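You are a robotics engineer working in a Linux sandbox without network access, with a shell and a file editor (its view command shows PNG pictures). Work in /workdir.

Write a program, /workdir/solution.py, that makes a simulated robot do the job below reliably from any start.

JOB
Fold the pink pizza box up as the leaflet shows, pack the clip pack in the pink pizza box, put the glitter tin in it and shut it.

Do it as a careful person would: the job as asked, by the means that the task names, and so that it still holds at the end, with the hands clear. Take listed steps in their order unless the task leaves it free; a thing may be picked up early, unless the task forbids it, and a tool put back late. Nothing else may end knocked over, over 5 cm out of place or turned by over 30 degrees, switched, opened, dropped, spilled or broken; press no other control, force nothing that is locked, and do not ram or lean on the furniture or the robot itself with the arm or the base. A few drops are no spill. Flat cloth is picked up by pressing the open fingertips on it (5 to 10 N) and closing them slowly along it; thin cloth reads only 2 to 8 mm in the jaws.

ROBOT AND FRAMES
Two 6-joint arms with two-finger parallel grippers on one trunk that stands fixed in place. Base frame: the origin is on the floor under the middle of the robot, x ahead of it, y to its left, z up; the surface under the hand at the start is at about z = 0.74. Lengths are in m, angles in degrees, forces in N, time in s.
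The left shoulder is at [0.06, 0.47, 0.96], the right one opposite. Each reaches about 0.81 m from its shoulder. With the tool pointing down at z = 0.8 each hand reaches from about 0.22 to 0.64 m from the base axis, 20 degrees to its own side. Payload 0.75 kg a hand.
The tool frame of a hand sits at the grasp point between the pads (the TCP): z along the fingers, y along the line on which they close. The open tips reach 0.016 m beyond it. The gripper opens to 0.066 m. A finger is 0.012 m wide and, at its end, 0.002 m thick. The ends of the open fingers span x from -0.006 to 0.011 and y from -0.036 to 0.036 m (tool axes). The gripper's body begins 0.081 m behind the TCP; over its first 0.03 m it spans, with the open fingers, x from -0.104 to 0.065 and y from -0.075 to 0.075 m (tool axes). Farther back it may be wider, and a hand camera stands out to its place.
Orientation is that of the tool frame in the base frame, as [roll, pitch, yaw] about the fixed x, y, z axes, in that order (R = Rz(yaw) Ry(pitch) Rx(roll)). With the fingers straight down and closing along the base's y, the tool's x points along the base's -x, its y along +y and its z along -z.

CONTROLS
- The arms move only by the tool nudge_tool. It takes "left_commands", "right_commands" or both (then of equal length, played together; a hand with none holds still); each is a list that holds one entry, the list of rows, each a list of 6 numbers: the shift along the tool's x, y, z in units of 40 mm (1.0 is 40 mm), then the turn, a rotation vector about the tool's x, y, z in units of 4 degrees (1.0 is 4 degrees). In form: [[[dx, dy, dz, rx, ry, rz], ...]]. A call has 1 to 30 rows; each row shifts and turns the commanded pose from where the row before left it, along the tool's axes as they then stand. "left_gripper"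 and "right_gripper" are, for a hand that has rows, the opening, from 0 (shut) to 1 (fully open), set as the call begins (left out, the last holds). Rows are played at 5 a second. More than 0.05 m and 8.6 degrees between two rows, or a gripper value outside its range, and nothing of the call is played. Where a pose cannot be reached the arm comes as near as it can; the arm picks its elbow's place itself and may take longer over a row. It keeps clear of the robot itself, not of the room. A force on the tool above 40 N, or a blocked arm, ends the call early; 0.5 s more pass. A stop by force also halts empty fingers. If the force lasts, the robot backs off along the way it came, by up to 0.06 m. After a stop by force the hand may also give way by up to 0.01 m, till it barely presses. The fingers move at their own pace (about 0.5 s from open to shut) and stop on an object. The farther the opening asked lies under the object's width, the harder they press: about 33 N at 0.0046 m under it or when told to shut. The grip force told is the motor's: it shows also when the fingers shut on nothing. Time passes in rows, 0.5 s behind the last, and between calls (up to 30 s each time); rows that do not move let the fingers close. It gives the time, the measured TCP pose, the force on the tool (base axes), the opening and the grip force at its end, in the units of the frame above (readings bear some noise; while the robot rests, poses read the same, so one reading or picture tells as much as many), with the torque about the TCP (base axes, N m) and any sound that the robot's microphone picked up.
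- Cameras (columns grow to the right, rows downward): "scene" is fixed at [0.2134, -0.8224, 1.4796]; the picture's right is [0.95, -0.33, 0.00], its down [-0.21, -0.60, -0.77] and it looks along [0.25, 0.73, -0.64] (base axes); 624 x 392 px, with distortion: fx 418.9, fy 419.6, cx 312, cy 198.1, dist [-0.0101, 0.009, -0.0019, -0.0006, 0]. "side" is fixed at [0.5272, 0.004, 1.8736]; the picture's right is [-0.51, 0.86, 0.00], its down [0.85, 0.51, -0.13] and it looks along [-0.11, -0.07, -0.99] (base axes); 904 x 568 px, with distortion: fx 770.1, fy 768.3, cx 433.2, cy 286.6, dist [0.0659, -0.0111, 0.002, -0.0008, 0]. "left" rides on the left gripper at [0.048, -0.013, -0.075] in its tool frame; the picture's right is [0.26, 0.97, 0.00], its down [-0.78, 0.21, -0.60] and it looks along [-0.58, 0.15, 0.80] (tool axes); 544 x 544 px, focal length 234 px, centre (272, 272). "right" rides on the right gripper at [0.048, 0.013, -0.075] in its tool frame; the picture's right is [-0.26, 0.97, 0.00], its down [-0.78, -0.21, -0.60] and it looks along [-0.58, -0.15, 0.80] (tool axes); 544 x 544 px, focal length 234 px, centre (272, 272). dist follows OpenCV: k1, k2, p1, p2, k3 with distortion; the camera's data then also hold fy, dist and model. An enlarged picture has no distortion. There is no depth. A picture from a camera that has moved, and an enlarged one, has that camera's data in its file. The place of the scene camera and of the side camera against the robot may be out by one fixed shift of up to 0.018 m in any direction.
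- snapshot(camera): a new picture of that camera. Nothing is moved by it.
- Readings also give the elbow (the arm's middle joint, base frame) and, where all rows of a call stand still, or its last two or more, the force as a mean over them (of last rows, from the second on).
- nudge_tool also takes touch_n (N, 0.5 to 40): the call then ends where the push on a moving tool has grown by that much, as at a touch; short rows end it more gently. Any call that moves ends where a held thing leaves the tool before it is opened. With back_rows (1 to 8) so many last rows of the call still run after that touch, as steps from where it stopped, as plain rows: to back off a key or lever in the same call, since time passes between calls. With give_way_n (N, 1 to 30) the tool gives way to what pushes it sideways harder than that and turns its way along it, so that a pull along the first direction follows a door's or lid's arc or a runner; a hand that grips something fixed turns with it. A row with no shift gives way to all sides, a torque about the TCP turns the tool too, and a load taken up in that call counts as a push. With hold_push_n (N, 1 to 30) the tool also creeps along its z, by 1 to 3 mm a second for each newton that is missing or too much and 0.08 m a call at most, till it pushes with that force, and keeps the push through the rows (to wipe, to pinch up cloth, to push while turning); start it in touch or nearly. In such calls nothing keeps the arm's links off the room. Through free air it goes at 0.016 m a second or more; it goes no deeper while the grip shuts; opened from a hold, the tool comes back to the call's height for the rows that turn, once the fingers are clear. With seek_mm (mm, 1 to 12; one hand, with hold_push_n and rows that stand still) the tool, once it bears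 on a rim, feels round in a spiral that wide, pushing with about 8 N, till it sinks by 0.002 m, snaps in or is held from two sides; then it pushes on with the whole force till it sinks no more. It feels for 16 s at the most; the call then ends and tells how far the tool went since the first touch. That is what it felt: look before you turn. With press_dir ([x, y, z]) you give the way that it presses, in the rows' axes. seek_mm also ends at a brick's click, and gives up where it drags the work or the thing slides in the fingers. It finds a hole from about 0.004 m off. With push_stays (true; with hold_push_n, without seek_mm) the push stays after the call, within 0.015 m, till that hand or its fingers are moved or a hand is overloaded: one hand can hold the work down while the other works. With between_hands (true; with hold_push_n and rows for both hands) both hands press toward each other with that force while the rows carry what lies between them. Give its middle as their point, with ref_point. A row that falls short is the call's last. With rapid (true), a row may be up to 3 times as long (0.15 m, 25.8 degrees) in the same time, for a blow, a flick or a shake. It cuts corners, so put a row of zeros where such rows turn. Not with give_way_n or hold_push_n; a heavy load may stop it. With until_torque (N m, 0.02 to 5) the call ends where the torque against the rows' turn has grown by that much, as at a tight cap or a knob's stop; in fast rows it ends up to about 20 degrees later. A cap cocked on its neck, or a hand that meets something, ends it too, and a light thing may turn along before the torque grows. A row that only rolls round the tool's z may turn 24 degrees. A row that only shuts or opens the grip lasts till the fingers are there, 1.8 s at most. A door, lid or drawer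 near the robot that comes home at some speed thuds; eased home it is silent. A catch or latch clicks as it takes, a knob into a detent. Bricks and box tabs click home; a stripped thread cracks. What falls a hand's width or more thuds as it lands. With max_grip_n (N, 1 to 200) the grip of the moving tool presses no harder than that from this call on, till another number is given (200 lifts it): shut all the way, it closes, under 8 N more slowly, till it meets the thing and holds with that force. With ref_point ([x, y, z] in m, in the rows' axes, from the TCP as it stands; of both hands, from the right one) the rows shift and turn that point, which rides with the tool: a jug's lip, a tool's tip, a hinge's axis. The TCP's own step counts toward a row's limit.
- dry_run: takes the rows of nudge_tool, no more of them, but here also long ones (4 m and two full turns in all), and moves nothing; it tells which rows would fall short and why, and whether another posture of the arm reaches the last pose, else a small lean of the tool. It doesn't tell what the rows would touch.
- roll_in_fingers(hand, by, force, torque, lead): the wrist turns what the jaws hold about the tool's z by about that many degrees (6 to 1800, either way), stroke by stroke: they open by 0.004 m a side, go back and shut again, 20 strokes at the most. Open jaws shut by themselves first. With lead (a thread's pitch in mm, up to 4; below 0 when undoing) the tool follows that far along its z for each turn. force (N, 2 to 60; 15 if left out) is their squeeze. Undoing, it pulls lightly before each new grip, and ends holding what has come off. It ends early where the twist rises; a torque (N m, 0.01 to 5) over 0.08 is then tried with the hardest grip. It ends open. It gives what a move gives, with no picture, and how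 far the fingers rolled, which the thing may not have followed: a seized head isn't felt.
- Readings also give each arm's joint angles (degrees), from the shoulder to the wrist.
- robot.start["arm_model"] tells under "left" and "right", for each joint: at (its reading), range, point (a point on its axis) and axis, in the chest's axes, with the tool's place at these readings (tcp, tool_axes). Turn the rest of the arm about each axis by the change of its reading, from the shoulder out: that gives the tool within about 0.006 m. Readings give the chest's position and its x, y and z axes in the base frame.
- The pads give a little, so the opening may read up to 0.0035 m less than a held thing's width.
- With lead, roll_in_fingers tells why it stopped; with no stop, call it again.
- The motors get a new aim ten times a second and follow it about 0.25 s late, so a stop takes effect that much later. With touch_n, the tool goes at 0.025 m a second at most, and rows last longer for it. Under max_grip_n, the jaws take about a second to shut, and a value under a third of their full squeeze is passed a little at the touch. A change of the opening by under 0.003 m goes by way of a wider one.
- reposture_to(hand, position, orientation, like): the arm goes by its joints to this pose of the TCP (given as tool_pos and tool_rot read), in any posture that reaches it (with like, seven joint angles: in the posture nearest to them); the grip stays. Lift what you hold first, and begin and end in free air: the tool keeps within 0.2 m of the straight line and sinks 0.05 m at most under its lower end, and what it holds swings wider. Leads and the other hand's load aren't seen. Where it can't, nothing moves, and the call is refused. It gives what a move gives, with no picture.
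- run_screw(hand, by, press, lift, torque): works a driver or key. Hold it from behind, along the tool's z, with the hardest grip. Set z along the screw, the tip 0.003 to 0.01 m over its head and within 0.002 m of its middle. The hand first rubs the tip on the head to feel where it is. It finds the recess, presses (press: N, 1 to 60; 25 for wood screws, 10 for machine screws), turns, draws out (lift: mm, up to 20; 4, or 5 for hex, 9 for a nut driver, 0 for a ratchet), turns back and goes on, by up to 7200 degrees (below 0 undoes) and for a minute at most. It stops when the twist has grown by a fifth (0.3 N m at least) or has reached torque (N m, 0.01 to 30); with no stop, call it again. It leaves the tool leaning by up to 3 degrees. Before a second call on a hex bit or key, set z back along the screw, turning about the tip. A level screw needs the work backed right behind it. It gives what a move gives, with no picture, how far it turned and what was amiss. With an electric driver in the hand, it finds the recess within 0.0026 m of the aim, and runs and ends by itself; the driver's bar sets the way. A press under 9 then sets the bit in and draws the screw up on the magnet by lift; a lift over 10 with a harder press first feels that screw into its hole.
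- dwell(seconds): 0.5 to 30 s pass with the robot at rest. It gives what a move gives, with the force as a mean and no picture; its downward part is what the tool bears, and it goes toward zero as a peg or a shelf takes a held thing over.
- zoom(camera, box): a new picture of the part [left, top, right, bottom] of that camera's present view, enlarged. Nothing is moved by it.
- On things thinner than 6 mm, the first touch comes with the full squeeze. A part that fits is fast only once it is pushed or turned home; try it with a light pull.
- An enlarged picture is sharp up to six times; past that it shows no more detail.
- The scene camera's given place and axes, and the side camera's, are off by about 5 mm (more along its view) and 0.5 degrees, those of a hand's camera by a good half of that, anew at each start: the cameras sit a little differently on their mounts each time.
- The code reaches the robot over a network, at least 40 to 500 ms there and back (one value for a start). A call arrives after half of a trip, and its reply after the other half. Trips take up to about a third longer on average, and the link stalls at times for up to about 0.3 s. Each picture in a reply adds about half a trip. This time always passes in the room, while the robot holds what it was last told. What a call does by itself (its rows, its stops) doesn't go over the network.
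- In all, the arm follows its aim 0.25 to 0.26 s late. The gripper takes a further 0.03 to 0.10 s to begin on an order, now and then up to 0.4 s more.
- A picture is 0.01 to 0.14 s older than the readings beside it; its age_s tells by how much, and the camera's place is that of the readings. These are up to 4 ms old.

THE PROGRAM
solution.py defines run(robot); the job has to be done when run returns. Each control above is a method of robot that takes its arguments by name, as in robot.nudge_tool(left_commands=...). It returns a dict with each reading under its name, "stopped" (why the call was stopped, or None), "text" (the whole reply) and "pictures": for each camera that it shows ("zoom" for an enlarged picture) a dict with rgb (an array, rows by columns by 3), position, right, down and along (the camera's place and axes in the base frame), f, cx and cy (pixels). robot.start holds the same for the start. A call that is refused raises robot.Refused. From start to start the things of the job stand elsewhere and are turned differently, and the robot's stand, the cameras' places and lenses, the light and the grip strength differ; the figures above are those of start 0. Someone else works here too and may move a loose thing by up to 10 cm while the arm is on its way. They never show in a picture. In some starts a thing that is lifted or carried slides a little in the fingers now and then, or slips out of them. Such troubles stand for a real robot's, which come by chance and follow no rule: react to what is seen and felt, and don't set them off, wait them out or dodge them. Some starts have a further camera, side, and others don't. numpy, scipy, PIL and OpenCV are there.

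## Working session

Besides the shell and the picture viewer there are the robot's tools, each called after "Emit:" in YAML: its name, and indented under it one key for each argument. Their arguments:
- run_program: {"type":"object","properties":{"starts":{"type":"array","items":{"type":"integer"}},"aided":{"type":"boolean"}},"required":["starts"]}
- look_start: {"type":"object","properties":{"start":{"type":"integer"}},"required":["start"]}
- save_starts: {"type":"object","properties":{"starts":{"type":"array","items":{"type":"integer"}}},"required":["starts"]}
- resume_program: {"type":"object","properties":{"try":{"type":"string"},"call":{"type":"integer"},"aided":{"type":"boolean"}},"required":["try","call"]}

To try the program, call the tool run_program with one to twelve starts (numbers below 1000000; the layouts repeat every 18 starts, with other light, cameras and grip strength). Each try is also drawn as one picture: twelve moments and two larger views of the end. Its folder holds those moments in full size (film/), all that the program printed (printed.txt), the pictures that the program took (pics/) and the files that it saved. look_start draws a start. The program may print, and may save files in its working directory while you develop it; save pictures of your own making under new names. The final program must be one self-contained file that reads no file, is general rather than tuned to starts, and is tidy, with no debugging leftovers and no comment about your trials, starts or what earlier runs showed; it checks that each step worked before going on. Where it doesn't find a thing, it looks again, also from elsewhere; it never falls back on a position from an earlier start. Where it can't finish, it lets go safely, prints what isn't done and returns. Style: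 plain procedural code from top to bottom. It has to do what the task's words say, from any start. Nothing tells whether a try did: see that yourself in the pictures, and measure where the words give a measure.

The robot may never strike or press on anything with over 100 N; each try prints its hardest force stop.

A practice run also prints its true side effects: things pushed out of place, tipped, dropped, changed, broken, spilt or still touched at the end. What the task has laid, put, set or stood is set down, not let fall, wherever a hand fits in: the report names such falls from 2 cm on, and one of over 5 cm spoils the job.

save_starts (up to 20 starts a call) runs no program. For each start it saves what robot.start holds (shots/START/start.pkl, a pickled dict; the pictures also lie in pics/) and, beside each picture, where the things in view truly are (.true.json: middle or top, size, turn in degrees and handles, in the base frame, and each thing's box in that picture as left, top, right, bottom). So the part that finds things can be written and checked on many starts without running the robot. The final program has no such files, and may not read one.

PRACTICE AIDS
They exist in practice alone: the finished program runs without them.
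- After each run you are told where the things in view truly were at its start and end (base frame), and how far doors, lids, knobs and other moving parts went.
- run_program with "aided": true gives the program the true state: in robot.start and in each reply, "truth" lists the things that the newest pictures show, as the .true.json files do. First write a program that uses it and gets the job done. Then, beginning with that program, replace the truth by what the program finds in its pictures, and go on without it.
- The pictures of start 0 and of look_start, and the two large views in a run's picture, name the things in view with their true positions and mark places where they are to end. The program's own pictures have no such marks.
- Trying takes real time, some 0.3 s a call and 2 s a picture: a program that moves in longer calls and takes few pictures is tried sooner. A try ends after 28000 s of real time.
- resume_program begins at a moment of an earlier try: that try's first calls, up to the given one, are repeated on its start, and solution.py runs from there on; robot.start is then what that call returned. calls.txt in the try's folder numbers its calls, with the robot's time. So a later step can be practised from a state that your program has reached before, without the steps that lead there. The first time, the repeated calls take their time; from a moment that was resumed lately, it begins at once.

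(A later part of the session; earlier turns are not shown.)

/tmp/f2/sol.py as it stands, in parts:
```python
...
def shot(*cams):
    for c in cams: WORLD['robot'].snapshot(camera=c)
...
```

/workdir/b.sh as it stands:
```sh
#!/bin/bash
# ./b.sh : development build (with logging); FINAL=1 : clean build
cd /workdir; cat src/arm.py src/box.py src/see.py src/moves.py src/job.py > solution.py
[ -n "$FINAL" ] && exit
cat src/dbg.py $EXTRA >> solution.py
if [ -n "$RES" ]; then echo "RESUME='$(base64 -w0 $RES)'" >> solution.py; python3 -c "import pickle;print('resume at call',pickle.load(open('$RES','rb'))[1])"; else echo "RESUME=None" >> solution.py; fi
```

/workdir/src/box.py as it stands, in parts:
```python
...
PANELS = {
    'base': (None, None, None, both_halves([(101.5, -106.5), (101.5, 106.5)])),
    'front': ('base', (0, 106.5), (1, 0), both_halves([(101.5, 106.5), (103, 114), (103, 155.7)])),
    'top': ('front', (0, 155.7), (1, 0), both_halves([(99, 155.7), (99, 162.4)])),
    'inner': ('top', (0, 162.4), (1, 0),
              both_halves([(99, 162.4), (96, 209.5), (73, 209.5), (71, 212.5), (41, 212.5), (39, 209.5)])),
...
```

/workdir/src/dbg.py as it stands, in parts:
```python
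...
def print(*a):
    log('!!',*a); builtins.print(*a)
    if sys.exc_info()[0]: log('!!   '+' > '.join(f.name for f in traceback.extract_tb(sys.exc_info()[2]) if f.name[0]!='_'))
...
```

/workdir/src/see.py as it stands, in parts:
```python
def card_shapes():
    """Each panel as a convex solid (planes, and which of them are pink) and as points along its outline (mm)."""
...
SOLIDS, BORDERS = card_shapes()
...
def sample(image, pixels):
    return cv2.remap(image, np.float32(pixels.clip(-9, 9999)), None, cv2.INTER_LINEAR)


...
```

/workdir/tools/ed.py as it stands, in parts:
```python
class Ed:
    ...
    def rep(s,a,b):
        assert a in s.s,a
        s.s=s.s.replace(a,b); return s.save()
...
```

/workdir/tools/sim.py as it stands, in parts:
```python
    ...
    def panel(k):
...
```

```bash
cd /workdir && cat src/see.py src/dbg.py
```

```text
def card_shapes():
    """Each panel as a convex solid (planes, and which of them are pink) and as points along its outline (mm)."""
    outlines = {name: np.array(panel[3], np.float32) for name, panel in PANELS.items()}
    solids, borders = {}, {}

    def sides(outline):
        sense = np.sign(cv2.contourArea(outline, True))
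        return [(a, b, sense * unit([b[1] - a[1], a[0] - b[0], 0])) for a, b in zip(outline, np.roll(outline, -1, 0))]

    for name, outline in outlines.items():
        planes, points = [(0, 0, 1, 3, True), (0, 0, -1, 0, True)], []
        for a, b, out in sides(cv2.convexHull(outline[outline[:, 1] < 211])[:, 0]):
            beyond = tuple(map(float, (a + b) / 2 + out[:2] * 0.5))
            hinge = any(cv2.pointPolygonTest(outlines[other], beyond, False) > 0 for other in outlines if other != name)
            planes.append((*out, out[:2] @ a, hinge))
        for a, b, _ in sides(outline):
            length = np.linalg.norm(b - a)
            if length > 8:
                points += [(*(a + (b - a) * s / length), 0, *(b - a) / length, 0) for s in np.linspace(3, length - 3, int(length / 6) + 1)]
        solids[name], borders[name] = np.array(planes, float), np.array(points, float)
    return solids, borders


SOLIDS, BORDERS = card_shapes()


def camera_pose(hand, shot):
    """Calibrated place and axes (right, down and along, as columns) of the camera that took a picture."""
    (p, R), (p2, R2), mount = chain(hand, shot['q'])[:2], true_pose(hand, shot['q']), ARM[hand]['mount']
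    axes = np.column_stack([shot[key] for key in ('right', 'down', 'along')])
    return p2 + R2 @ (R.T @ (shot['position'] - p) + mount[:3]), R2 @ turn(mount[3:]) @ R.T @ axes


def develop(hand, picture):
    """A picture with its camera's pose and three layers: pinkness, brightness and what the black arms hide."""
    shot = dict(picture, q=ARM[hand]['q'].copy(), hand=hand)
    rgb = cv2.GaussianBlur(np.asarray(picture['rgb'], np.float32), (0, 0), 0.6)
    pink, light = rgb @ np.float32([0.6, -1, 0.4]), rgb.mean(2) + 10
    dark = np.uint8((light < 0.42 * np.percentile(light, 75)) & (pink < 0.12 * light))
    hidden = cv2.dilate(cv2.morphologyEx(dark, cv2.MORPH_OPEN, np.ones((7, 7))), np.ones((3, 3)))
    shot.update(layers=np.dstack([pink, light, 1 - np.float32(hidden)]), camera=camera_pose(hand, shot))
    return shot


def take_picture(hand):
    return develop(hand, WORLD['robot'].snapshot(camera=hand)['pictures'][hand])


def project(shot, camera, points):
    seen = (points - camera[0]) @ camera[1]
    return shot['f'] * seen[..., :2] / np.maximum(seen[..., 2:], 1e-4) + [shot['cx'] - 0.5, shot['cy'] - 0.5]


def sample(image, pixels):
    return cv2.remap(image, np.float32(pixels.clip(-9, 9999)), None, cv2.INTER_LINEAR)


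def pink_votes(shot, pixels):
    """From 1 where the picture is pink to -1 where it is not; 0 where that cannot be seen."""
    pink, light, clear = np.moveaxis(sample(shot['layers'], pixels), 2, 0)
    return np.clip(pink / (light + 1) * 20 - 1.5, -1, 1) * clear


def rays_through(shot, camera, pixels):
    return np.c_[(pixels - [shot['cx'] - 0.5, shot['cy'] - 0.5]) / shot['f'], np.ones(len(pixels))] @ camera[1].T


def cast(placed, origin, rays):
    """How far each ray goes till it meets the card, and whether it meets pink there and not a cut edge."""
    depth, pink = np.full(len(rays), np.inf), np.zeros(len(rays), bool)
    for name, (M, t) in placed.items():
        normals = SOLIDS[name][:, :3] @ M.T * 1e6
        slope = normals @ rays.T + 1e-9
        reach = (SOLIDS[name][:, 3] - normals @ (origin - t))[:, None] / slope
        entries = np.where(slope < 0, reach, -np.inf)
        first = entries.max(0)
        hit = (first > 0) & (first < np.minimum(depth, np.where(slope > 0, reach, np.inf).min(0)))
        depth[hit], pink[hit] = first[hit], SOLIDS[name][entries[:, hit].argmax(0), 4] > 0
    return depth, pink


def outline_in(shot, camera, placed, names):
    """Points where pink card should end in a picture: their panel, flat place, pixel and the way out of the pink."""
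    panel, flat, points, alongs = [], [], [], []
    for name in names:
        M, t = placed[name]
        for level in (0, 3):
            panel.append(np.full(len(BORDERS[name]), list(PANELS).index(name)))
            flat.append(BORDERS[name][:, :3] + [0, 0, level])
            points.append(flat[-1] @ M.T + t)
            alongs.append(BORDERS[name][:, 3:] @ M.T)
    panel, flat, points, alongs = map(np.concatenate, (panel, flat, points, alongs))
    pixels = project(shot, camera, points)
    keep = sample(shot['layers'], pixels[None])[0, :, 2] > 0.99
    panel, flat, points, alongs, pixels = panel[keep], flat[keep], points[keep], alongs[keep], pixels[keep]
    normals = (project(shot, camera, points + alongs) - pixels)[:, ::-1] * [1, -1]
    normals /= np.linalg.norm(normals, axis=1)[:, None] + 1e-12
    probes = np.vstack([pixels + normals * k for k in (-2.2, -0.4, 0.4, 2.2)])
    depth, pink = cast(placed, camera[0], rays_through(shot, camera, probes))
    depth, pink = depth.reshape(4, -1), pink.reshape(4, -1)
    keep = ((np.abs(depth[1:3].min(0) - (points - camera[0]) @ camera[1][:, 2]) < 0.006)
            & (pink[0] == pink[1]) & (pink[1] != pink[2]) & (pink[2] == pink[3]))
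    return panel[keep], flat[keep], pixels[keep], (normals * np.where(pink[0], 1, -1)[:, None])[keep]


def find_edges(shot, pixels, normals, span):
    """Along each normal, the offset of the best step from pink to anything else, and whether there is one."""
    if not len(pixels):
        return np.zeros(0), np.zeros(0, bool)
    offsets = np.arange(-span - 3, span + 3.1, 0.5)
    pink, light, clear = np.moveaxis(sample(shot['layers'], pixels[:, None] + normals[:, None] * offsets[:, None]), 2, 0)
    tint = pink / (light + 1)
    inside, outside = tint[:, 1:-11], np.minimum(tint[:, 9:-3], tint[:, 11:-1])
    fall = pink[:, 4:-8] - pink[:, 8:-4]
    good = (inside > 0.045) & (outside < np.minimum(0.6 * inside, 0.14)) & (clear[:, 12:] > 0.5) & (fall > 0.2 * pink[:, 1:-11])
    best = np.argmax(good * fall / (1 + (offsets[6:-6] / span) ** 2), 1).clip(1, fall.shape[1] - 2)
    before, peak, after = (fall[np.arange(len(best)), best + k] for k in (-1, 0, 1))
    fine = np.clip((before - after) / np.minimum(before - 2 * peak + after, -1e-3), -2, 2) / 4
    return offsets[6:-6][best] + fine, good[np.arange(len(best)), best]


def fit(shot, pose, angles, spread, spans, start=None, skip=()):
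    """Match the box to a picture. The unknowns are changes of its pose (3), of the camera (6) and of the hinges."""
    def state(x):
        changed = {name: angles[name] + change for name, change in zip(HINGES, x[9:])}
        return pose + x[:3], changed, (shot['camera'][0] + x[3:6], turn(x[6:9]) @ shot['camera'][1])

    def pixels_at(x):
        here, changed, camera = state(x)
        M, t = (np.array(part)[panel] for part in zip(*frames(here, changed).values()))
        return project(shot, camera, np.einsum('nij,nj->ni', M, flat) + t)

    x = np.zeros(len(spread)) if start is None else start.copy()
    for span in spans:
        here, changed, camera = state(x)
        panel, flat, pixels, normals = outline_in(shot, camera, frames(here, changed), [n for n in PANELS if n not in skip])
        offsets, found = find_edges(shot, pixels, normals, span)
        J = np.column_stack([((pixels_at(x + step * 1e-3) - pixels) * normals).sum(1) * 1e3 for step in np.diag(spread)])
        change = np.zeros(len(x))
        for scale in np.geomspace(span / 2, max(0.6, span / 6), 8):
            weights = found / (1 + ((offsets - J @ change) / scale) ** 2) ** 2 / max(1.5, span / 2) ** 2
            H = (J.T * weights) @ J + np.eye(len(x))
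            change = np.linalg.solve(H, (J.T * weights) @ offsets - x / spread)
        x += change * spread
    matched = found & (np.abs(offsets - J @ change) < 1.5)
    here, changed, camera = state(x)
    return {'x': x, 'pose': here, 'angles': changed, 'camera': camera, 'covariance': np.linalg.inv(H) * np.outer(spread, spread),
            'matched': np.bincount(panel[matched], minlength=len(PANELS)), 'expected': np.bincount(panel, minlength=len(PANELS))}


def family(name):
    """A panel and all that hang on it."""
    return [name] + [member for child in PANELS if PANELS[child][0] == name for member in family(child)]


def best_guess(shot, seen, guesses):
    """Of several settings of some hinges, the one at which the card's outline and area match the picture best."""
    grid = np.mgrid[2:shot['rgb'].shape[1]:7, 2:shot['rgb'].shape[0]:7].reshape(2, -1).T
    camera, votes, scores = seen['camera'], pink_votes(shot, grid[None])[0], []
    for guess in guesses:
        placed = frames(seen['pose'], {**seen['angles'], **guess})
        offsets, found = find_edges(shot, *outline_in(shot, camera, placed, PANELS)[2:], 4)
        area = votes @ cast(placed, camera[0], rays_through(shot, camera, grid))[1]
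        scores.append(np.sum(found / (1 + (offsets / 2) ** 2) - 0.3) + 0.4 * area)
    return guesses[int(np.argmax(scores))]


def track(shot, groups, slack):
    """Fit the box as last seen to a picture; each group holds guesses for hinges that may have moved."""
    angles, loose = dict(BOX['angles']), [name for guesses in groups for name in guesses[0]]
    spread = np.r_[slack, slack, 4 * slack, [0.0007] * 3, [0.003] * 3,
                   [8 if name in loose else 2 if abs(angles[name]) > 3 else 0.4 for name in HINGES]]
    wide, skip = 8 + 1500 * slack, [member for name in loose for member in family(name)]
    best = None
    for spans in ((wide, wide / 2, 5), (5, 3), (2 * wide, wide, wide / 2, 5)):
        seen = fit(shot, BOX['pose'], angles, spread, spans, skip=skip if best is None or len(spans) == 2 else ())
        for guesses in groups:
            for name, angle in best_guess(shot, seen, guesses).items():
                angles[name] = seen['angles'][name] = angle
                seen['x'][9 + HINGES.index(name)] = 0
        seen = fit(shot, BOX['pose'], angles, spread, (8, 5, 3, 3), start=seen['x'])
        seen['share'] = seen['matched'].sum() / (seen['expected'].sum() + 5)
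        if best is None or seen['share'] > best['share']:
            best = seen
        if best['share'] > 0.85:
            break
    return best


def update_box(shot, groups, slack):
    """Take over what a picture shows of the box. True if it fits the model and shows the first group of hinges."""
    def clear(names):
        places = [9 + HINGES.index(name) for name in names]
        return np.linalg.eigvalsh(seen['covariance'][np.ix_(places, places)])[0] < 4 ** 2

    seen = track(shot, groups, slack)
    if seen['share'] < 0.65 or seen['matched'].sum() < 40:
        return False
    BOX['pose'] = seen['pose']
    for names in [[name] for name in HINGES] + [guesses[0] for guesses in groups]:
        if clear(names):
            BOX['angles'].update({name: seen['angles'][name] for name in names})
    return not groups or clear(groups[0][0])


def swing(name, low, high):
    """A group of guesses for one hinge."""
    return [{name: angle} for angle in range(low, high + 1, 6)]


def plane(xs, ys, height):
    return np.stack(np.meshgrid(xs, ys, [TABLE + height]), -1)[:, :, 0]


def search(shots):
    """Coarse pose of the box anywhere on the table: where its shape covers the pink best."""
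    xs, ys, reach = np.arange(-0.4, 1.25, 0.006), np.arange(-1.1, 0.9, 0.006), np.arange(-75, 76) * 0.006
    votes = np.mean([pink_votes(shot, project(shot, shot['camera'], plane(xs, ys, 0))) for shot in shots], 0)
    pose, origin = BOX['pose'], shots[0]['camera'][0]
    for _ in range(2):
        rays = (plane(reach, reach, 0).reshape(-1, 3) @ turn([0, 0, pose[2]]).T + [pose[0], pose[1], 0]) - origin
        shape = np.float32(np.isfinite(cast(frames(pose, BOX['angles']), origin, rays)[0])).reshape(len(reach), -1)
        shape = 2 * shape - cv2.dilate(shape, np.ones((11, 11)))
        found = []
        for yaw in range(-90, 91, 3):
            turned = cv2.warpAffine(shape, cv2.getRotationMatrix2D((75, 75), -yaw, 1), shape.shape)
            _, score, _, (i, j) = cv2.minMaxLoc(cv2.matchTemplate(votes, turned, cv2.TM_CCORR))
            found.append((score, xs[i + 75], ys[j + 75], np.radians(yaw)))
        pose = np.array(max(found)[1:])
    return pose


def calibrate(shots):
    """Fit each arm's joint offsets, its camera's mount and the blank's pose to pictures of the flat blank.

    Gives the number of pictures that agree with the result, for the hand that has fewer of them."""
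    spread, measured = np.r_[[1e-6] * 3, [0.02] * 3, [0.1] * 3, [1e-3] * 14], []
    for shot in shots:
        shot['camera'] = camera_pose(shot['hand'], shot)
        seen = fit(shot, BOX['pose'], BOX['angles'], spread, (45, 30, 20, 12, 8, 5, 3, 3))
        if seen['matched'].sum() > max(60, 0.7 * seen['expected'].sum()):
            noise = seen['covariance'][3:9, 3:9] * 0.05 + np.diag([0.0004] * 3 + [0.001] * 3) ** 2
            measured.append((shot, seen['camera'], np.linalg.inv(np.linalg.cholesky(noise))))
    if len(measured) < 6:
        return 0
    prior = np.r_[np.tile(np.repeat([0.03, 0.003, 0.005, 0.002, 0.003], [6, 3, 3, 3, 3]), 2), 0.05, 0.05, 0.1]

    def misfit(x):
        for hand, part in zip(HANDS, np.split(x[:36] * prior[:36], 2)):
            ARM[hand].update(offset=part[:6], mount=part[6:12], foot=part[12:])
        shift, spin, errors = np.r_[x[36:38] * prior[36:38], 0], turn([0, 0, x[38] * prior[38]]), [x]
        for shot, (position, axes), weight in measured:
            p, R = camera_pose(shot['hand'], shot)
            errors.append(weight @ np.r_[p - at(0, 0, 0) - shift - spin @ (position - at(0, 0, 0)), turn_of(R @ (spin @ axes).T)])
        return np.hstack(errors)

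    x = least_squares(misfit, np.zeros(39), loss='soft_l1', f_scale=2).x
    errors = np.sqrt(np.mean(misfit(x)[39:].reshape(-1, 6) ** 2, 1))
    BOX['pose'] = BOX['pose'] + x[36:] * prior[36:]
    return min(sum(error < 2 and shot['hand'] == hand for error, (shot, _, _) in zip(errors, measured)) for hand in HANDS)


# Half the size of its top (mm), and its print as discs: place along the thing, radius and colour.
GOODS = {'clip pack': ((55, 25), [(0, 70, (205, 222, 212)), (-17.5, 12.5, (155, 125, 200)), (11, 12.5, (230, 232, 228)),
                                  (39.5, 12.5, (220, 118, 152))]),
         'glitter tin': ((26, 26), [(0, 25, (225, 180, 200)), (7, 8.5, (205, 70, 120))])}


def tints(rgb):
    return np.float32(rgb) @ np.float32([[0, 1, 0], [0.9, -1.5, 0.6], [-1, 0, 1]]).T


def drawing(name, yaw, pitch):
    """What a thing's top looks like from above, and the part of the drawing that it and its rim fill."""
    (length, width), discs = GOODS[name]
    reach = np.arange(-(length + 10) // pitch, (length + 10) // pitch + 1) * pitch
    along, across = np.moveaxis((np.stack(np.meshgrid(reach, reach, [0]), -1)[:, :, 0] @ about(EZ, yaw))[..., :2], 2, 0)
    image = np.full(along.shape + (3,), 95.0)
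    for place, radius, colour in discs:
        inside = np.minimum(radius - np.hypot(along - place, across), np.minimum(length - np.abs(along), width - np.abs(across)))
        image += np.clip(inside / pitch / 1.5 + 0.5, 0, 1)[..., None] * (colour - image)
    rim = (np.abs(along) < length + 3) & (np.abs(across) < width + 3) & (np.hypot(along, across) < discs[0][1] + 3)
    return tints(image), np.float32(rim)


def find_good(shot, name, centre, radius):
    """The middle and the heading of a thing that lies within this radius of a point, or None."""
    yaws = np.arange(0, 360, 8 if name == 'clip pack' else 30)
    for pitch in (3, 1):
        reach = np.arange(-radius - 0.07, radius + 0.07, pitch / 1000)
        pixels = project(shot, shot['camera'], plane(centre[0] + reach, centre[1] + reach, 0.0235))
        top, found = tints(sample(shot['rgb'], pixels)), []
        for yaw in yaws:
            image, rim = drawing(name, yaw, pitch)
            image = (image - np.average(image, (0, 1), np.dstack([rim] * 3))) * rim[..., None]
            sums, squares = (cv2.filter2D(layer, -1, rim) for layer in (top, (top ** 2).sum(2)))
            match = sum(cv2.filter2D(top[..., k], -1, image[..., k]) for k in range(3))
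            power = np.abs(squares - (sums ** 2).sum(2) / rim.sum()) + 300 * rim.sum()
            _, score, _, (i, j) = cv2.minMaxLoc(match / np.sqrt(power * (image ** 2).sum()))
            found.append((score, centre[0] + reach[i], centre[1] + reach[j], yaw))
        score, *centre, yaw = max(found)
        radius, yaws = 0.006, yaw + (yaws[1] - yaws[0]) * np.linspace(-1, 1, 11)
    return (np.r_[centre, TABLE], yaw) if score > 0.6 else None


# ---- development wrapper (not part of the final program)
import pickle, time, base64, sys, builtins, traceback, copy
np.set_printoptions(precision=1,suppress=True,linewidth=200)
SHORT={'right side':'near','left side':'far','right front ear':'near front ear','left front ear':'far front ear','right back ear':'near back ear','left back ear':'far back ear','front wall':'front','wall top':'top','inner wall':'inner','back wall':'back','lid':'lid','right lid wing':'near wing','left lid wing':'far wing','lid flap':'flap'}
DBG={'said':{},'reply':{},'true':{}}
def ab(k): return k if ' ' not in k else ''.join(w[0] for w in k.split())
def true_angles(truth): return {SHORT[t['name'][15:]]:t['now'] for t in truth if 'now' in t and t['name'][15:] in SHORT}
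def true_box(truth):
    b=[t for t in truth if t['name']=='pink pizza box']
    return (b[0]['centre'],b[0]['yaw'],b[0]['tilt']) if b else None
def local(p):
    b=BOX['pose']; return turn([0,0,-b[2]])@(p-[b[0],b[1],TABLE])*1000
_LOGF=open('log.txt','w')
def log(*a): builtins.print(*a,file=_LOGF,flush=True)
def print(*a):
    log('!!',*a); builtins.print(*a)
    if sys.exc_info()[0]: log('!!   '+' > '.join(f.name for f in traceback.extract_tb(sys.exc_info()[2]) if f.name[0]!='_'))
def caller(skip=('move','follow','play','_p','caller','say','_j','_u','_f','_e','<genexpr>')):
    f=sys._getframe()
    while f.f_code.co_name in skip: f=f.f_back
    return f.f_code.co_name
def say(tag,h):
    r=DBG['reply']; I=lambda v:','.join('%.0f'%x for x in v); truth=r.get('truth',[])
    s='%s n%d t%.0f %s %s e%s F%s w%.1f '%(tag,WORLD['robot'].n,r['time'],h[0],I(local(true_pose(h)[0])),I(local(true_pose(h)[0])-local(aimed(h)[0])),I(turn([0,0,-BOX['pose'][2]])@ARM[h]['force']),1000*ARM[h]['width'])
    ta=true_angles(truth); old=DBG['said']
    s+=' '.join('%s=%.0f'%(ab(k),v) for k,v in sorted(ta.items()) if abs(v-old.get(k,0))>1)
    old.update({k:v for k,v in ta.items() if abs(v-old.get(k,0))>1}); b=true_box(truth)
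    if b: s+=' B%d,%d,%.0f'%(*(np.array(b[0][:2])*1000),b[1]%360-180)+(' z%d tilt%d'%(b[0][2]*1000-741,b[2]) if b[2] or b[0][2]>.743 else '')
    if ARM[h]['holds'] in GOODS or tag in('stow',): s+=''.join(' %s%s'%(t['name'][0],I(np.r_[local(np.array(t['centre'])),t.get('tilt',0)])) for t in truth if t['name'] in GOODS)
    log(s)
class Counted:
    def __init__(s,r,n): s.r=r; s.n=n; s.start=r.start; s.Refused=r.Refused; s.is_fake=type(r).__name__=='R'
    def __getattr__(s,k):
        def _c(**kw):
            if DBG['reply'].get('time',0)>1450: raise SystemExit('dev time limit')
            s.n+=1; r=getattr(s.r,k)(**kw)
            if k=='snapshot':
                DBG['truth']=r.get('truth',[])
                if not s.is_fake: pickle.dump((kw,{c:{a:b for a,b in p.items() if a!='rgb'} for c,p in r['pictures'].items()},r.get('truth'),ARM,BOX),open('snap%03d.pkl'%s.n,'wb'))
            else:
                DBG['reply']=r; odd=[l[:110] for l in r['text'].split('\n') if 'out of reach' in l or 'heard' in l]
                if r['stopped'] or odd: log('CUT' if r['stopped'] else 'NOTE','n%d'%s.n,(r['stopped'] or '')[11:85],*odd)
            return r
        return _c
_play,_jump,_update,_track,_set_up,_find,_easiest,_cal=play,jump,update_box,track,set_up,find_good,easiest,calibrate
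def _p(hand,*a,**k):
    ok=_play(hand,*a,**k); say(caller(),hand); return ok
def _t(*a):
    DBG['seen']=_track(*a); return DBG['seen']
def _u(shot,groups,slack):
    t=time.process_time(); old=dict(BOX['angles']); ok=_update(shot,groups,slack); s=DBG['seen']; ta=true_angles(DBG['truth']); b=true_box(DBG['truth']); sd=dict(zip(HINGES,np.sqrt(np.diag(s['covariance']))[9:]))
    loose=[n for g in groups for n in g[0]]
    if not WORLD['robot'].is_fake: pickle.dump((groups,slack),open('look%03d.pkl'%WORLD['robot'].n,'wb'))
    log('SEEN' if ok else 'UNSEEN','n%d'%WORLD['robot'].n,shot['hand'][0],'%d/%d'%(s['matched'].sum(),s['expected'].sum()),'P%d,%d,%.0f'%(*(s['pose'][:2]*1000),np.degrees(s['pose'][2])),'d%.0f,%.0f'%tuple((s['pose'][:2]-b[0][:2])*1000) if b else '',
        ' '.join('%s=%.0f%s%s'%(ab(n),s['angles'][n],'(%.0f)'%ta[n] if n in ta else '','~%.0f'%sd[n] if sd[n]>2.5 else '') for n in HINGES if n in loose or abs(s['angles'][n]-ta.get(n,old[n]))>4),'%.1fs'%(time.process_time()-t))
    return ok
def _f(shot,name,*a):
    r=_find(shot,name,*a); t=[x for x in DBG['truth'] if x['name']==name]
    log('GOOD n%d'%WORLD['robot'].n,name,r and (r[0][:2]*1000,round(r[1])),t and (np.array(t[0]['centre'])*1000,t[0]['yaw']+90,t[0].get('tilt'))); return r
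def _e(hand,choices,shared=None,least=-1.0):
    c=_easiest(hand,choices,shared,least); r=1000*min(room(hand,p) for p in c[:shared]); e=ease(hand,c)
    if r<8 or e<.5: log('TIGHT',hand,caller(),[x[0] is c for x in choices].index(True),'room %.0f ease %.2f'%(r,e))
    return c
def _k(shots):
    t=time.process_time(); n=_cal(shots); b=true_box(WORLD['robot'].start.get('truth',[])); log('CAL',n,BOX['pose']*[1000,1000,57.3],b and (np.array(b[0])*1000,b[1]%360-180),'%.0fs'%(time.process_time()-t)); return n
play,update_box,track,find_good,easiest,calibrate=_p,_u,_t,_f,_e,_k
def _wrap(f):
    def _s(attempt):
        f(attempt); pickle.dump((f.__name__,WORLD['robot'].n,ARM,BOX,{k:v for k,v in WORLD.items() if k!='robot'}),open('cp_%s.pkl'%f.__name__,'wb')); log('CP',f.__name__,WORLD['robot'].n,'t%.0f'%DBG['reply'].get('time',0))
    _s.name=f.__name__; return _s
STEPS[:]=[(_wrap(f),w) for f,w in STEPS]
def set_up(robot):
    DBG['reply']=robot.start
    if RESUME:
        name,n,a,b,w=pickle.loads(base64.b64decode(RESUME)); ARM.update(a); BOX.update(b); WORLD.update(w); del STEPS[:[f.name for f,_ in STEPS].index(name)+1]
        WORLD['robot']=Counted(robot,n)
    else: _set_up(robot); WORLD['robot']=Counted(robot,0)
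```

```bash
cd /workdir && ./b.sh && time python3 tools/fake.py 107 | tail -20
```

```text
The box is folded, packed and shut.
fake ok t=592 calls=422
 TIGHT right press_tabs 28 room 7 ease 1.00

real	1m2.367s
user	1m1.765s
sys	0m0.294s
```

```bash
cd /workdir && python3 - <<'E'
import cv2,numpy as np,glob,os
for d in sorted(glob.glob('shots/*'),key=lambda s:int(s.split('/')[1])):
    s=d.split('/')[1]; out=[]
    for c in ('left','right'):
        p=f'{d}/pics/000_{c}.png'
        if not os.path.exists(p): continue
        im=cv2.imread(p); sat=(im.min(2)>=250).mean(); anysat=(im.max(2)>=254).mean()
        out.append('%s allsat %.2f anysat %.2f med %d'%(c[0],sat,anysat,np.median(im)))
    print(s,*out)
E
```

```text
0 l allsat 0.00 anysat 0.00 med 87 r allsat 0.00 anysat 0.00 med 128
1 l allsat 0.00 anysat 0.00 med 92 r allsat 0.00 anysat 0.00 med 117
2 l allsat 0.00 anysat 0.00 med 89 r allsat 0.00 anysat 0.00 med 124
3 l allsat 0.00 anysat 0.00 med 101 r allsat 0.04 anysat 0.14 med 156
4 l allsat 0.00 anysat 0.02 med 119 r allsat 0.00 anysat 0.05 med 165
5 l allsat 0.00 anysat 0.00 med 83 r allsat 0.00 anysat 0.00 med 102
6 l allsat 0.00 anysat 0.00 med 82 r allsat 0.00 anysat 0.00 med 97
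7 l allsat 0.00 anysat 0.00 med 96 r allsat 0.00 anysat 0.08 med 133
8 l allsat 0.00 anysat 0.00 med 82 r allsat 0.00 anysat 0.00 med 131
9 l allsat 0.00 anysat 0.00 med 127 r allsat 0.00 anysat 0.00 med 149
10 l allsat 0.00 anysat 0.00 med 81 r allsat 0.00 anysat 0.00 med 91
11 l allsat 0.00 anysat 0.00 med 82 r allsat 0.00 anysat 0.05 med 165
12 l allsat 0.00 anysat 0.00 med 101 r allsat 0.00 anysat 0.00 med 135
13 l allsat 0.00 anysat 0.00 med 100 r allsat 0.00 anysat 0.00 med 104
14 l allsat 0.00 anysat 0.00 med 103 r allsat 0.00 anysat 0.05 med 141
15 l allsat 0.00 anysat 0.00 med 82 r allsat 0.00 anysat 0.00 med 132
16 l allsat 0.00 anysat 0.00 med 94 r allsat 0.00 anysat 0.02 med 145
17 l allsat 0.00 anysat 0.00 med 103 r allsat 0.00 anysat 0.00 med 149
100 l allsat 0.00 anysat 0.00 med 81 r allsat 0.00 anysat 0.00 med 102
101 l allsat 0.00 anysat 0.00 med 101 r allsat 0.00 anysat 0.00 med 122
102 l allsat 0.00 anysat 0.00 med 81 r allsat 0.00 anysat 0.00 med 131
103 l allsat 0.00 anysat 0.00 med 82 r allsat 0.01 anysat 0.08 med 124
104 l allsat 0.00 anysat 0.00 med 80 r allsat 0.00 anysat 0.00 med 118
105 l allsat 0.00 anysat 0.00 med 88 r allsat 0.00 anysat 0.00 med 91
106 l allsat 0.00 anysat 0.00 med 82 r allsat 0.00 anysat 0.04 med 124
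107 l allsat 0.00 anysat 0.00 med 87 r allsat 0.00 anysat 0.00 med 109
108 l allsat 0.00 anysat 0.00 med 74 r allsat 0.00 anysat 0.00 med 115
109 l allsat 0.00 anysat 0.00 med 78 r allsat 0.02 anysat 0.09 med 120
110 l allsat 0.00 anysat 0.00 med 87 r allsat 0.00 anysat 0.07 med 153
111 l allsat 0.00 anysat 0.00 med 87 r allsat 0.00 anysat 0.00 med 128
112 l allsat 0.00 anysat 0.00 med 93 r allsat 0.00 anysat 0.04 med 148
113 l allsat 0.00 anysat 0.00 med 96 r allsat 0.01 anysat 0.06 med 126
114 l allsat 0.00 anysat 0.00 med 83 r allsat 0.00 anysat 0.00 med 90
115 l allsat 0.00 anysat 0.00 med 93 r allsat 0.00 anysat 0.00 med 124
116 l allsat 0.20 anysat 0.22 med 155 r allsat 0.00 anysat 0.00 med 119
117 l allsat 0.00 anysat 0.00 med 86 r allsat 0.00 anysat 0.00 med 109
121 l allsat 0.00 anysat 0.00 med 89 r allsat 0.00 anysat 0.02 med 135
139 l allsat 0.00 anysat 0.02 med 102 r allsat 0.00 anysat 0.01 med 143
200 l allsat 0.00 anysat 0.00 med 84 r allsat 0.00 anysat 0.00 med 123
201 l allsat 0.00 anysat 0.00 med 78 r allsat 0.11 anysat 0.20 med 164
202 l allsat 0.00 anysat 0.00 med 93 r allsat 0.00 anysat 0.00 med 137
203 l allsat 0.00 anysat 0.00 med 77 r allsat 0.00 anysat 0.04 med 143
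204 l allsat 0.00 anysat 0.00 med 87 r allsat 0.00 anysat 0.00 med 124
205 l allsat 0.00 anysat 0.00 med 82 r allsat 0.01 anysat 0.15 med 170
206 l allsat 0.00 anysat 0.00 med 72 r allsat 0.00 anysat 0.00 med 138
207 l allsat 0.00 anysat 0.00 med 81 r allsat 0.00 anysat 0.08 med 155
208 l allsat 0.00 anysat 0.00 med 84 r allsat 0.00 anysat 0.00 med 127
209 l allsat 0.00 anysat 0.00 med 101 r allsat 0.00 anysat 0.00 med 100
210 l allsat 0.00 anysat 0.00 med 92 r allsat 0.00 anysat 0.07 med 137
211 l allsat 0.00 anysat 0.00 med 79 r allsat 0.00 anysat 0.00 med 117
212 l allsat 0.00 anysat 0.00 med 86 r allsat 0.00 anysat 0.07 med 133
213 l allsat 0.00 anysat 0.00 med 91 r allsat 0.00 anysat 0.11 med 171
214 l allsat 0.00 anysat 0.00 med 107 r allsat 0.00 anysat 0.00 med 137
215 l allsat 0.00 anysat 0.00 med 79 r allsat 0.00 anysat 0.00 med 109
216 l allsat 0.00 anysat 0.00 med 105 r allsat 0.00 anysat 0.00 med 135
217 l allsat 0.01 anysat 0.08 med 101 r allsat 0.00 anysat 0.05 med 154
218 l allsat 0.00 anysat 0.00 med 74 r allsat 0.00 anysat 0.00 med 128
219 l allsat 0.00 anysat 0.00 med 74 r allsat 0.00 anysat 0.00 med 126
```

```bash
cd /workdir && python3 - <<'E'
import cv2,numpy as np
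ims=[cv2.imread(p) for p in ('shots/116/pics/000_left.png','shots/201/pics/000_right.png','shots/205/pics/000_right.png','shots/217/pics/000_left.png','shots/213/pics/000_right.png','shots/3/pics/000_right.png')]
cv2.imwrite('view/a.png',np.vstack([np.hstack(ims[:3]),np.hstack(ims[3:])]))
E
ls runs | tail -30; ls runs/036_start116 runs/036_start116/pics | head -80
```

```text
034_start17
034_start2
034_start5
034_start6
036_start0
036_start1
036_start116
036_start13
036_start15
036_start7
037_start0
037_start1
037_start17
037_start2
037_start5
037_start6
037_start7
037_start8
038_start10
038_start11
038_start12
038_start14
038_start16
038_start17
038_start2
038_start3
038_start4
038_start5
038_start6
038_start9
runs/036_start116:
calls.txt
film
film.png
log.txt
pics
printed.txt
snap005.pkl
snap006.pkl
snap009.pkl
snap010.pkl
snap013.pkl
snap014.pkl
snap017.pkl
snap018.pkl
snap021.pkl
snap022.pkl
snap025.pkl
snap026.pkl
snap033.pkl
snap034.pkl
snap037.pkl
snap038.pkl
snap041.pkl
snap042.pkl
snap045.pkl
snap046.pkl
snap049.pkl
snap050.pkl
snap053.pkl
snap054.pkl
snap061.pkl
snap062.pkl
snap065.pkl
snap066.pkl
snap069.pkl
snap070.pkl
snap073.pkl
snap074.pkl
snap077.pkl
snap078.pkl
snap081.pkl
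snap082.pkl
snap089.pkl
snap090.pkl
snap093.pkl
snap094.pkl
snap097.pkl
snap098.pkl
snap101.pkl
snap102.pkl
snap105.pkl
snap106.pkl
snap109.pkl
snap110.pkl
solution.py

runs/036_start116/pics:
000_left.json
000_left.png
000_right.json
000_right.png
000_scene.json
000_scene.png
000_side.json
000_side.png
006_left.json
006_left.png
007_right.json
007_right.png
010_left.json
010_left.png
011_right.json
011_right.png
015_left.json
015_left.png
016_right.json
016_right.png
020_left.json
020_left.png
```

View /workdir/view/a.png

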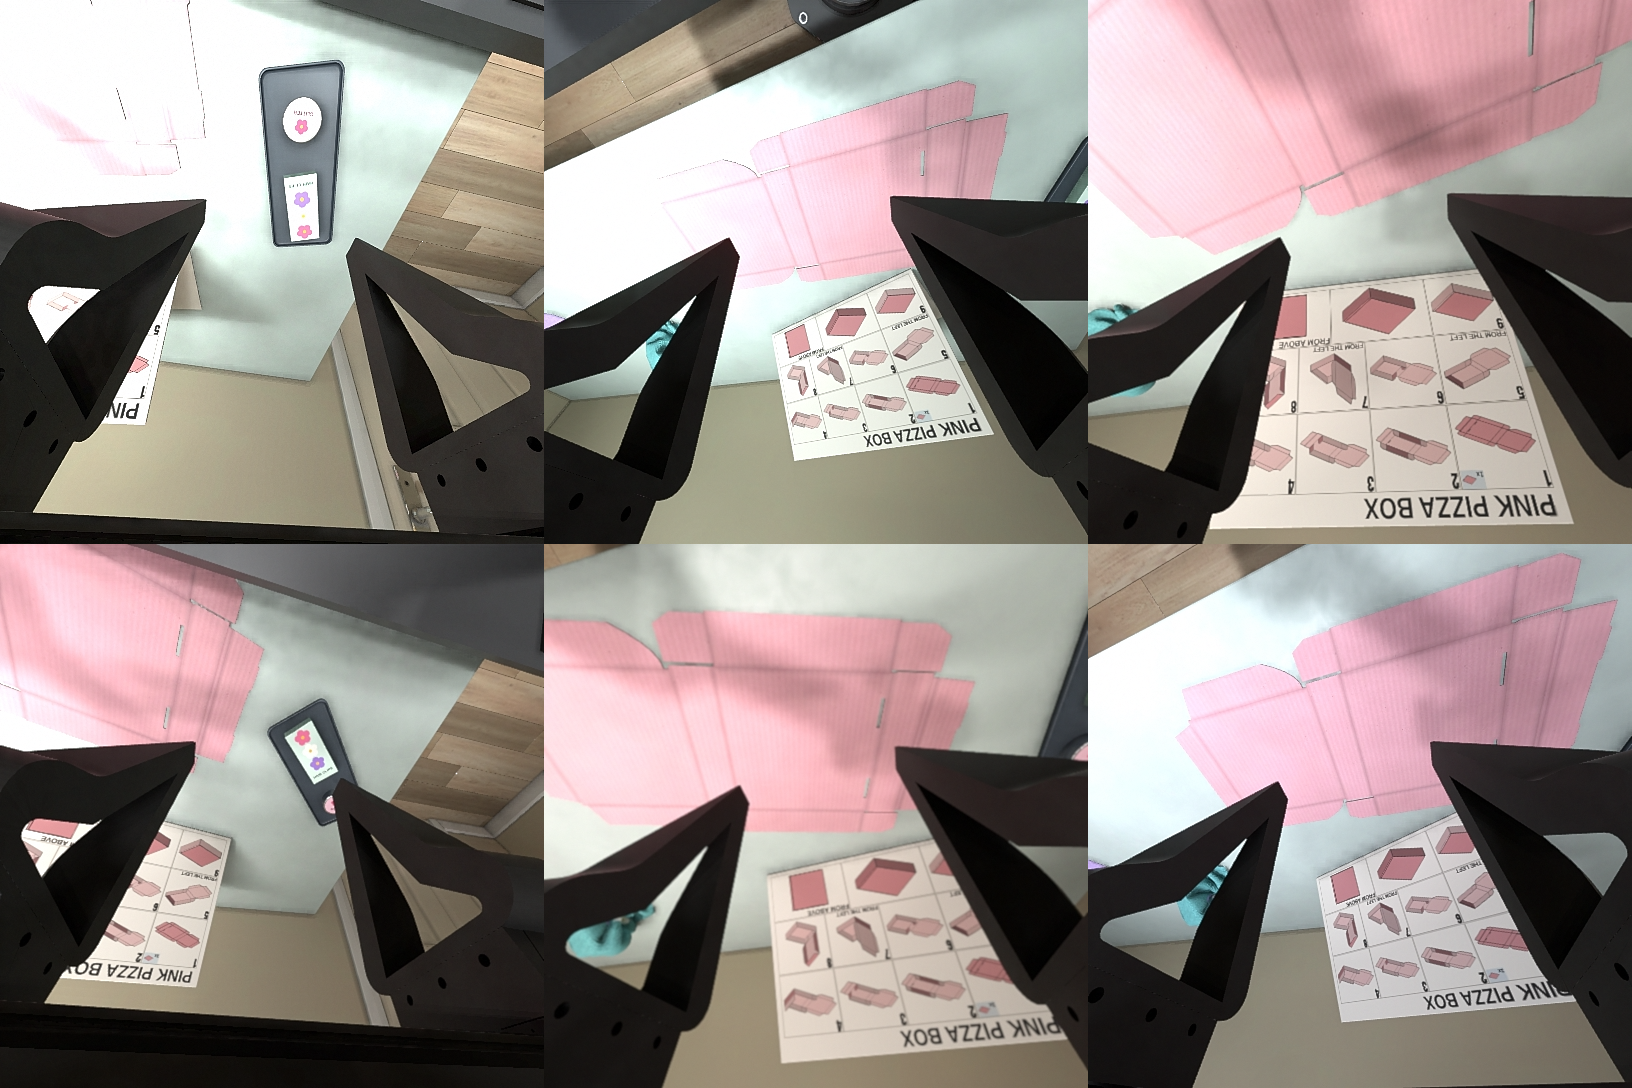

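```bash
cd /workdir && python3 - <<'E'
import cv2,numpy as np,glob
f=sorted(glob.glob('runs/036_start116/pics/*_left.png'))[1:7]+sorted(glob.glob('runs/036_start116/pics/*_right.png'))[1:3]
ims=[cv2.resize(cv2.imread(p),(400,400),interpolation=cv2.INTER_AREA) for p in f]
cv2.imwrite('view/a.png',np.vstack([np.hstack(ims[:4]),np.hstack(ims[4:])]))
E
```

```text
(no output)
```

View /workdir/view/a.png

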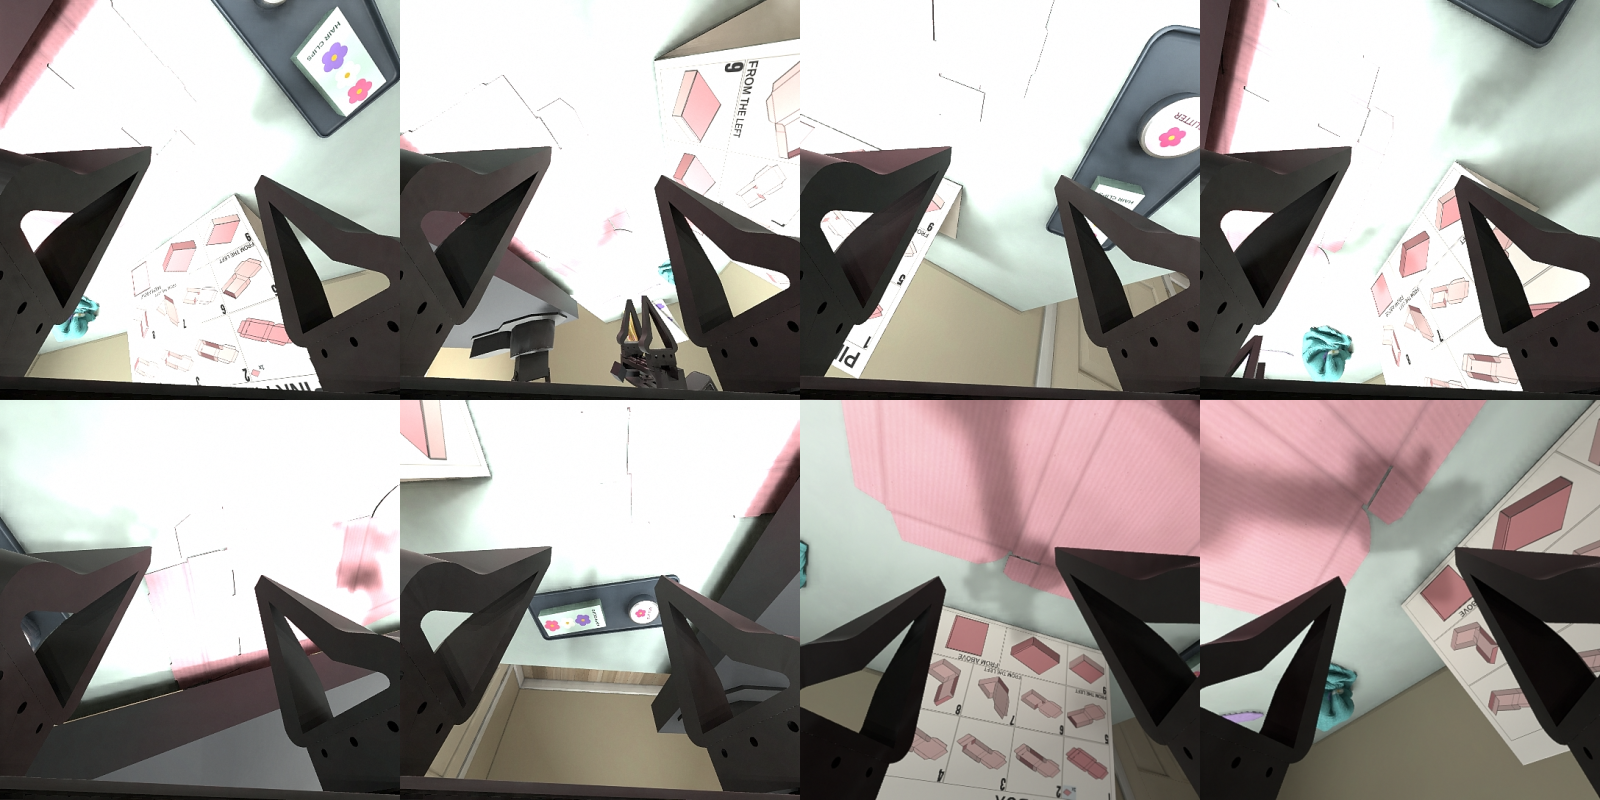

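```bash
cd /workdir && PYTHONPATH=tools python3 - <<'E'
from ed import Ed
e=Ed('src/see.py')
e.rep("""    matched = found & (np.abs(offsets - J @ change) < 1.5)
""","""    matched = found & (np.abs(offsets - J @ change) < 1.5)
    expected = matched | (sample(shot['layers'], np.vstack([pixels - 3 * normals, [0, 0]])[None])[0, :-1, 1] < GLARE)
""")
e.rep("'expected': np.bincount(panel, minlength=len(PANELS))}","'expected': np.bincount(panel[expected], minlength=len(PANELS))}")
e.rep("""SOLIDS, BORDERS = card_shapes()
""","""SOLIDS, BORDERS = card_shapes()
# Brightness from which a picture is washed out, so that pink cannot be told from white.
GLARE = 260
""")
e.rep("return np.clip(pink / (light + 1) * 20 - 1.5, -1, 1) * clear","return np.clip(pink / (light + 1) * 20 - 1.5, -1, 1) * clear * np.where(light < GLARE, 1, 0.3)")
E
grep -n "GLARE" src/see.py; cat tools/ed.py; cat tools/tv.py | head -40
```

```text
28:GLARE = 260
65:    return np.clip(pink / (light + 1) * 20 - 1.5, -1, 1) * clear * np.where(light < GLARE, 1, 0.3)
150:    expected = matched | (sample(shot['layers'], np.vstack([pixels - 3 * normals, [0, 0]])[None])[0, :-1, 1] < GLARE)
class Ed:
    def __init__(s,f): s.f='/workdir/'+f; s.s=open(s.f).read()
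    def rep(s,a,b):
        assert a in s.s,a
        s.s=s.s.replace(a,b); return s.save()
    def sub(s,name,text):
        a=s.s.index('def '+name+'('); import re; m=re.search(r'\n\n\n(?=\S)',s.s[a:]); b=a+m.end() if m else len(s.s)
        s.s=s.s[:a]+(text.strip('\n')+'\n\n\n' if text.strip() else '')+s.s[b:]; return s.save()
    def save(s): open(s.f,'w').write(s.s); return s
"""tools/tv.py RUNDIR n [n...] : redo the look of these snaps with the present src and draw it -> view/a.png (env G=groups expr)"""
import pickle,glob,sys,os,time,json
W='/workdir/'
for f in ('arm','box','see','moves','job'): exec(open(W+'src/%s.py'%f).read())
SH={'right side':'near','left side':'far','right front ear':'near front ear','left front ear':'far front ear','right back ear':'near back ear','left back ear':'far back ear','front wall':'front','wall top':'top','inner wall':'inner','back wall':'back','lid':'lid','right lid wing':'near wing','left lid wing':'far wing','lid flap':'flap'}
ab=lambda k: k if ' ' not in k else ''.join(w[0] for w in k.split())
_J={}
def load(d,n):
    kw,pics,truth,A,B=pickle.load(open('%s/snap%03d.pkl'%(d,n),'rb')); h=kw['camera']; p=pics[h]
    if 'rgb' not in p:
        if d not in _J: _J[d]=[(f,json.load(open(f))) for f in sorted(glob.glob(d+'/pics/*.json')) if not f.endswith('.true.json')]
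        f=min((np.linalg.norm(np.array(j['position'])-p['position'])+np.linalg.norm(np.array(j['along'])-p['along'])+1e-7*abs(int(os.path.basename(f).split('_')[0])-n),f) for f,j in _J[d] if h in os.path.basename(f))[1]
        p['rgb']=cv2.imread(f[:-5]+'.png')[...,::-1].copy(); p['file']=f[:-5]+'.png'
    ARM.update(A); BOX['pose']=B['pose']; BOX['angles']={**dict.fromkeys(HINGES,0.),**B['angles']}
    truth=truth or []
    ta={SH[t['name'][15:]]:t['now'] for t in truth if 'now' in t and t['name'][15:] in SH}; b=[x for x in truth if x['name']=='pink pizza box']
    lf='%s/look%03d.pkl'%(d,n); groups,slack=pickle.load(open(lf,'rb')) if os.path.exists(lf) else ([],.005)
    if os.environ.get('G'): groups=eval(os.environ['G'])
    return develop(h,p),groups,slack,ta,(b[0] if b else None),truth
def draw(shot,seen,name):
    im=cv2.resize(shot['rgb'][...,::-1].copy(),None,fx=2,fy=2); pl,fl,px,n=outline_in(shot,seen['camera'],frames(seen['pose'],seen['angles']),list(PANELS)); o,f=find_edges(shot,px,n,3)
    for p,a,b in zip(px,o,f): cv2.circle(im,tuple(np.round((p*2+.5)*16).astype(int).tolist()),32,(0,255,0) if b and abs(a)<1.5 else (255,0,0),-1,cv2.LINE_AA,4)
    cv2.putText(im,name,(5,30),0,1,(0,255,255),2); return im
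def report(tag,shot,s,groups,ta,b):
    sd=dict(zip(HINGES,np.sqrt(np.diag(s['covariance']))[9:])); loose=[n for g in groups for n in g[0]]
    print(tag,shot['hand'][0],'%d/%d'%(s['matched'].sum(),s['expected'].sum()),b and ((s['pose'][:2]-b['centre'][:2])*1000).round(),' '.join('%s=%.0f(%.0f)~%.1f'%(ab(n),s['angles'][n],ta.get(n,-99),sd[n]) for n in HINGES if n in loose or abs(s['angles'][n]-ta.get(n,s['angles'][n]))>4))
if __name__=='__main__':
    ims=[]; d=None
    for a in sys.argv[1:]:
        if not a.isdigit(): d=a; continue
        shot,groups,slack,ta,b,_=load(d,int(a)); s=track(shot,groups,slack); report(d[-3:]+' '+a,shot,s,groups,ta,b); ims.append(draw(shot,s,d[-3:]+' '+a))
    sys.path.insert(0,W+'tools'); from mont import mont; c=1 if len(ims)<2 else 2 if len(ims)<5 else 3; cv2.imwrite(W+'view/a.png',mont(ims,c,[0,900,700,500][c]))
```

```bash
cd /workdir && ./b.sh && python3 tools/tv.py runs/038_start3 $(ls runs/038_start3/look*.pkl | head -3 | sed 's/.*look0*//;s/.pkl//')
```

```text
rt3 33 r 184/211 [-2. -3.] 
rt3 42 r 152/158 [-2. -3.] near=16(16)~1.4
rt3 51 r 137/145 [-2. -3.] near=30(30)~1.1
```

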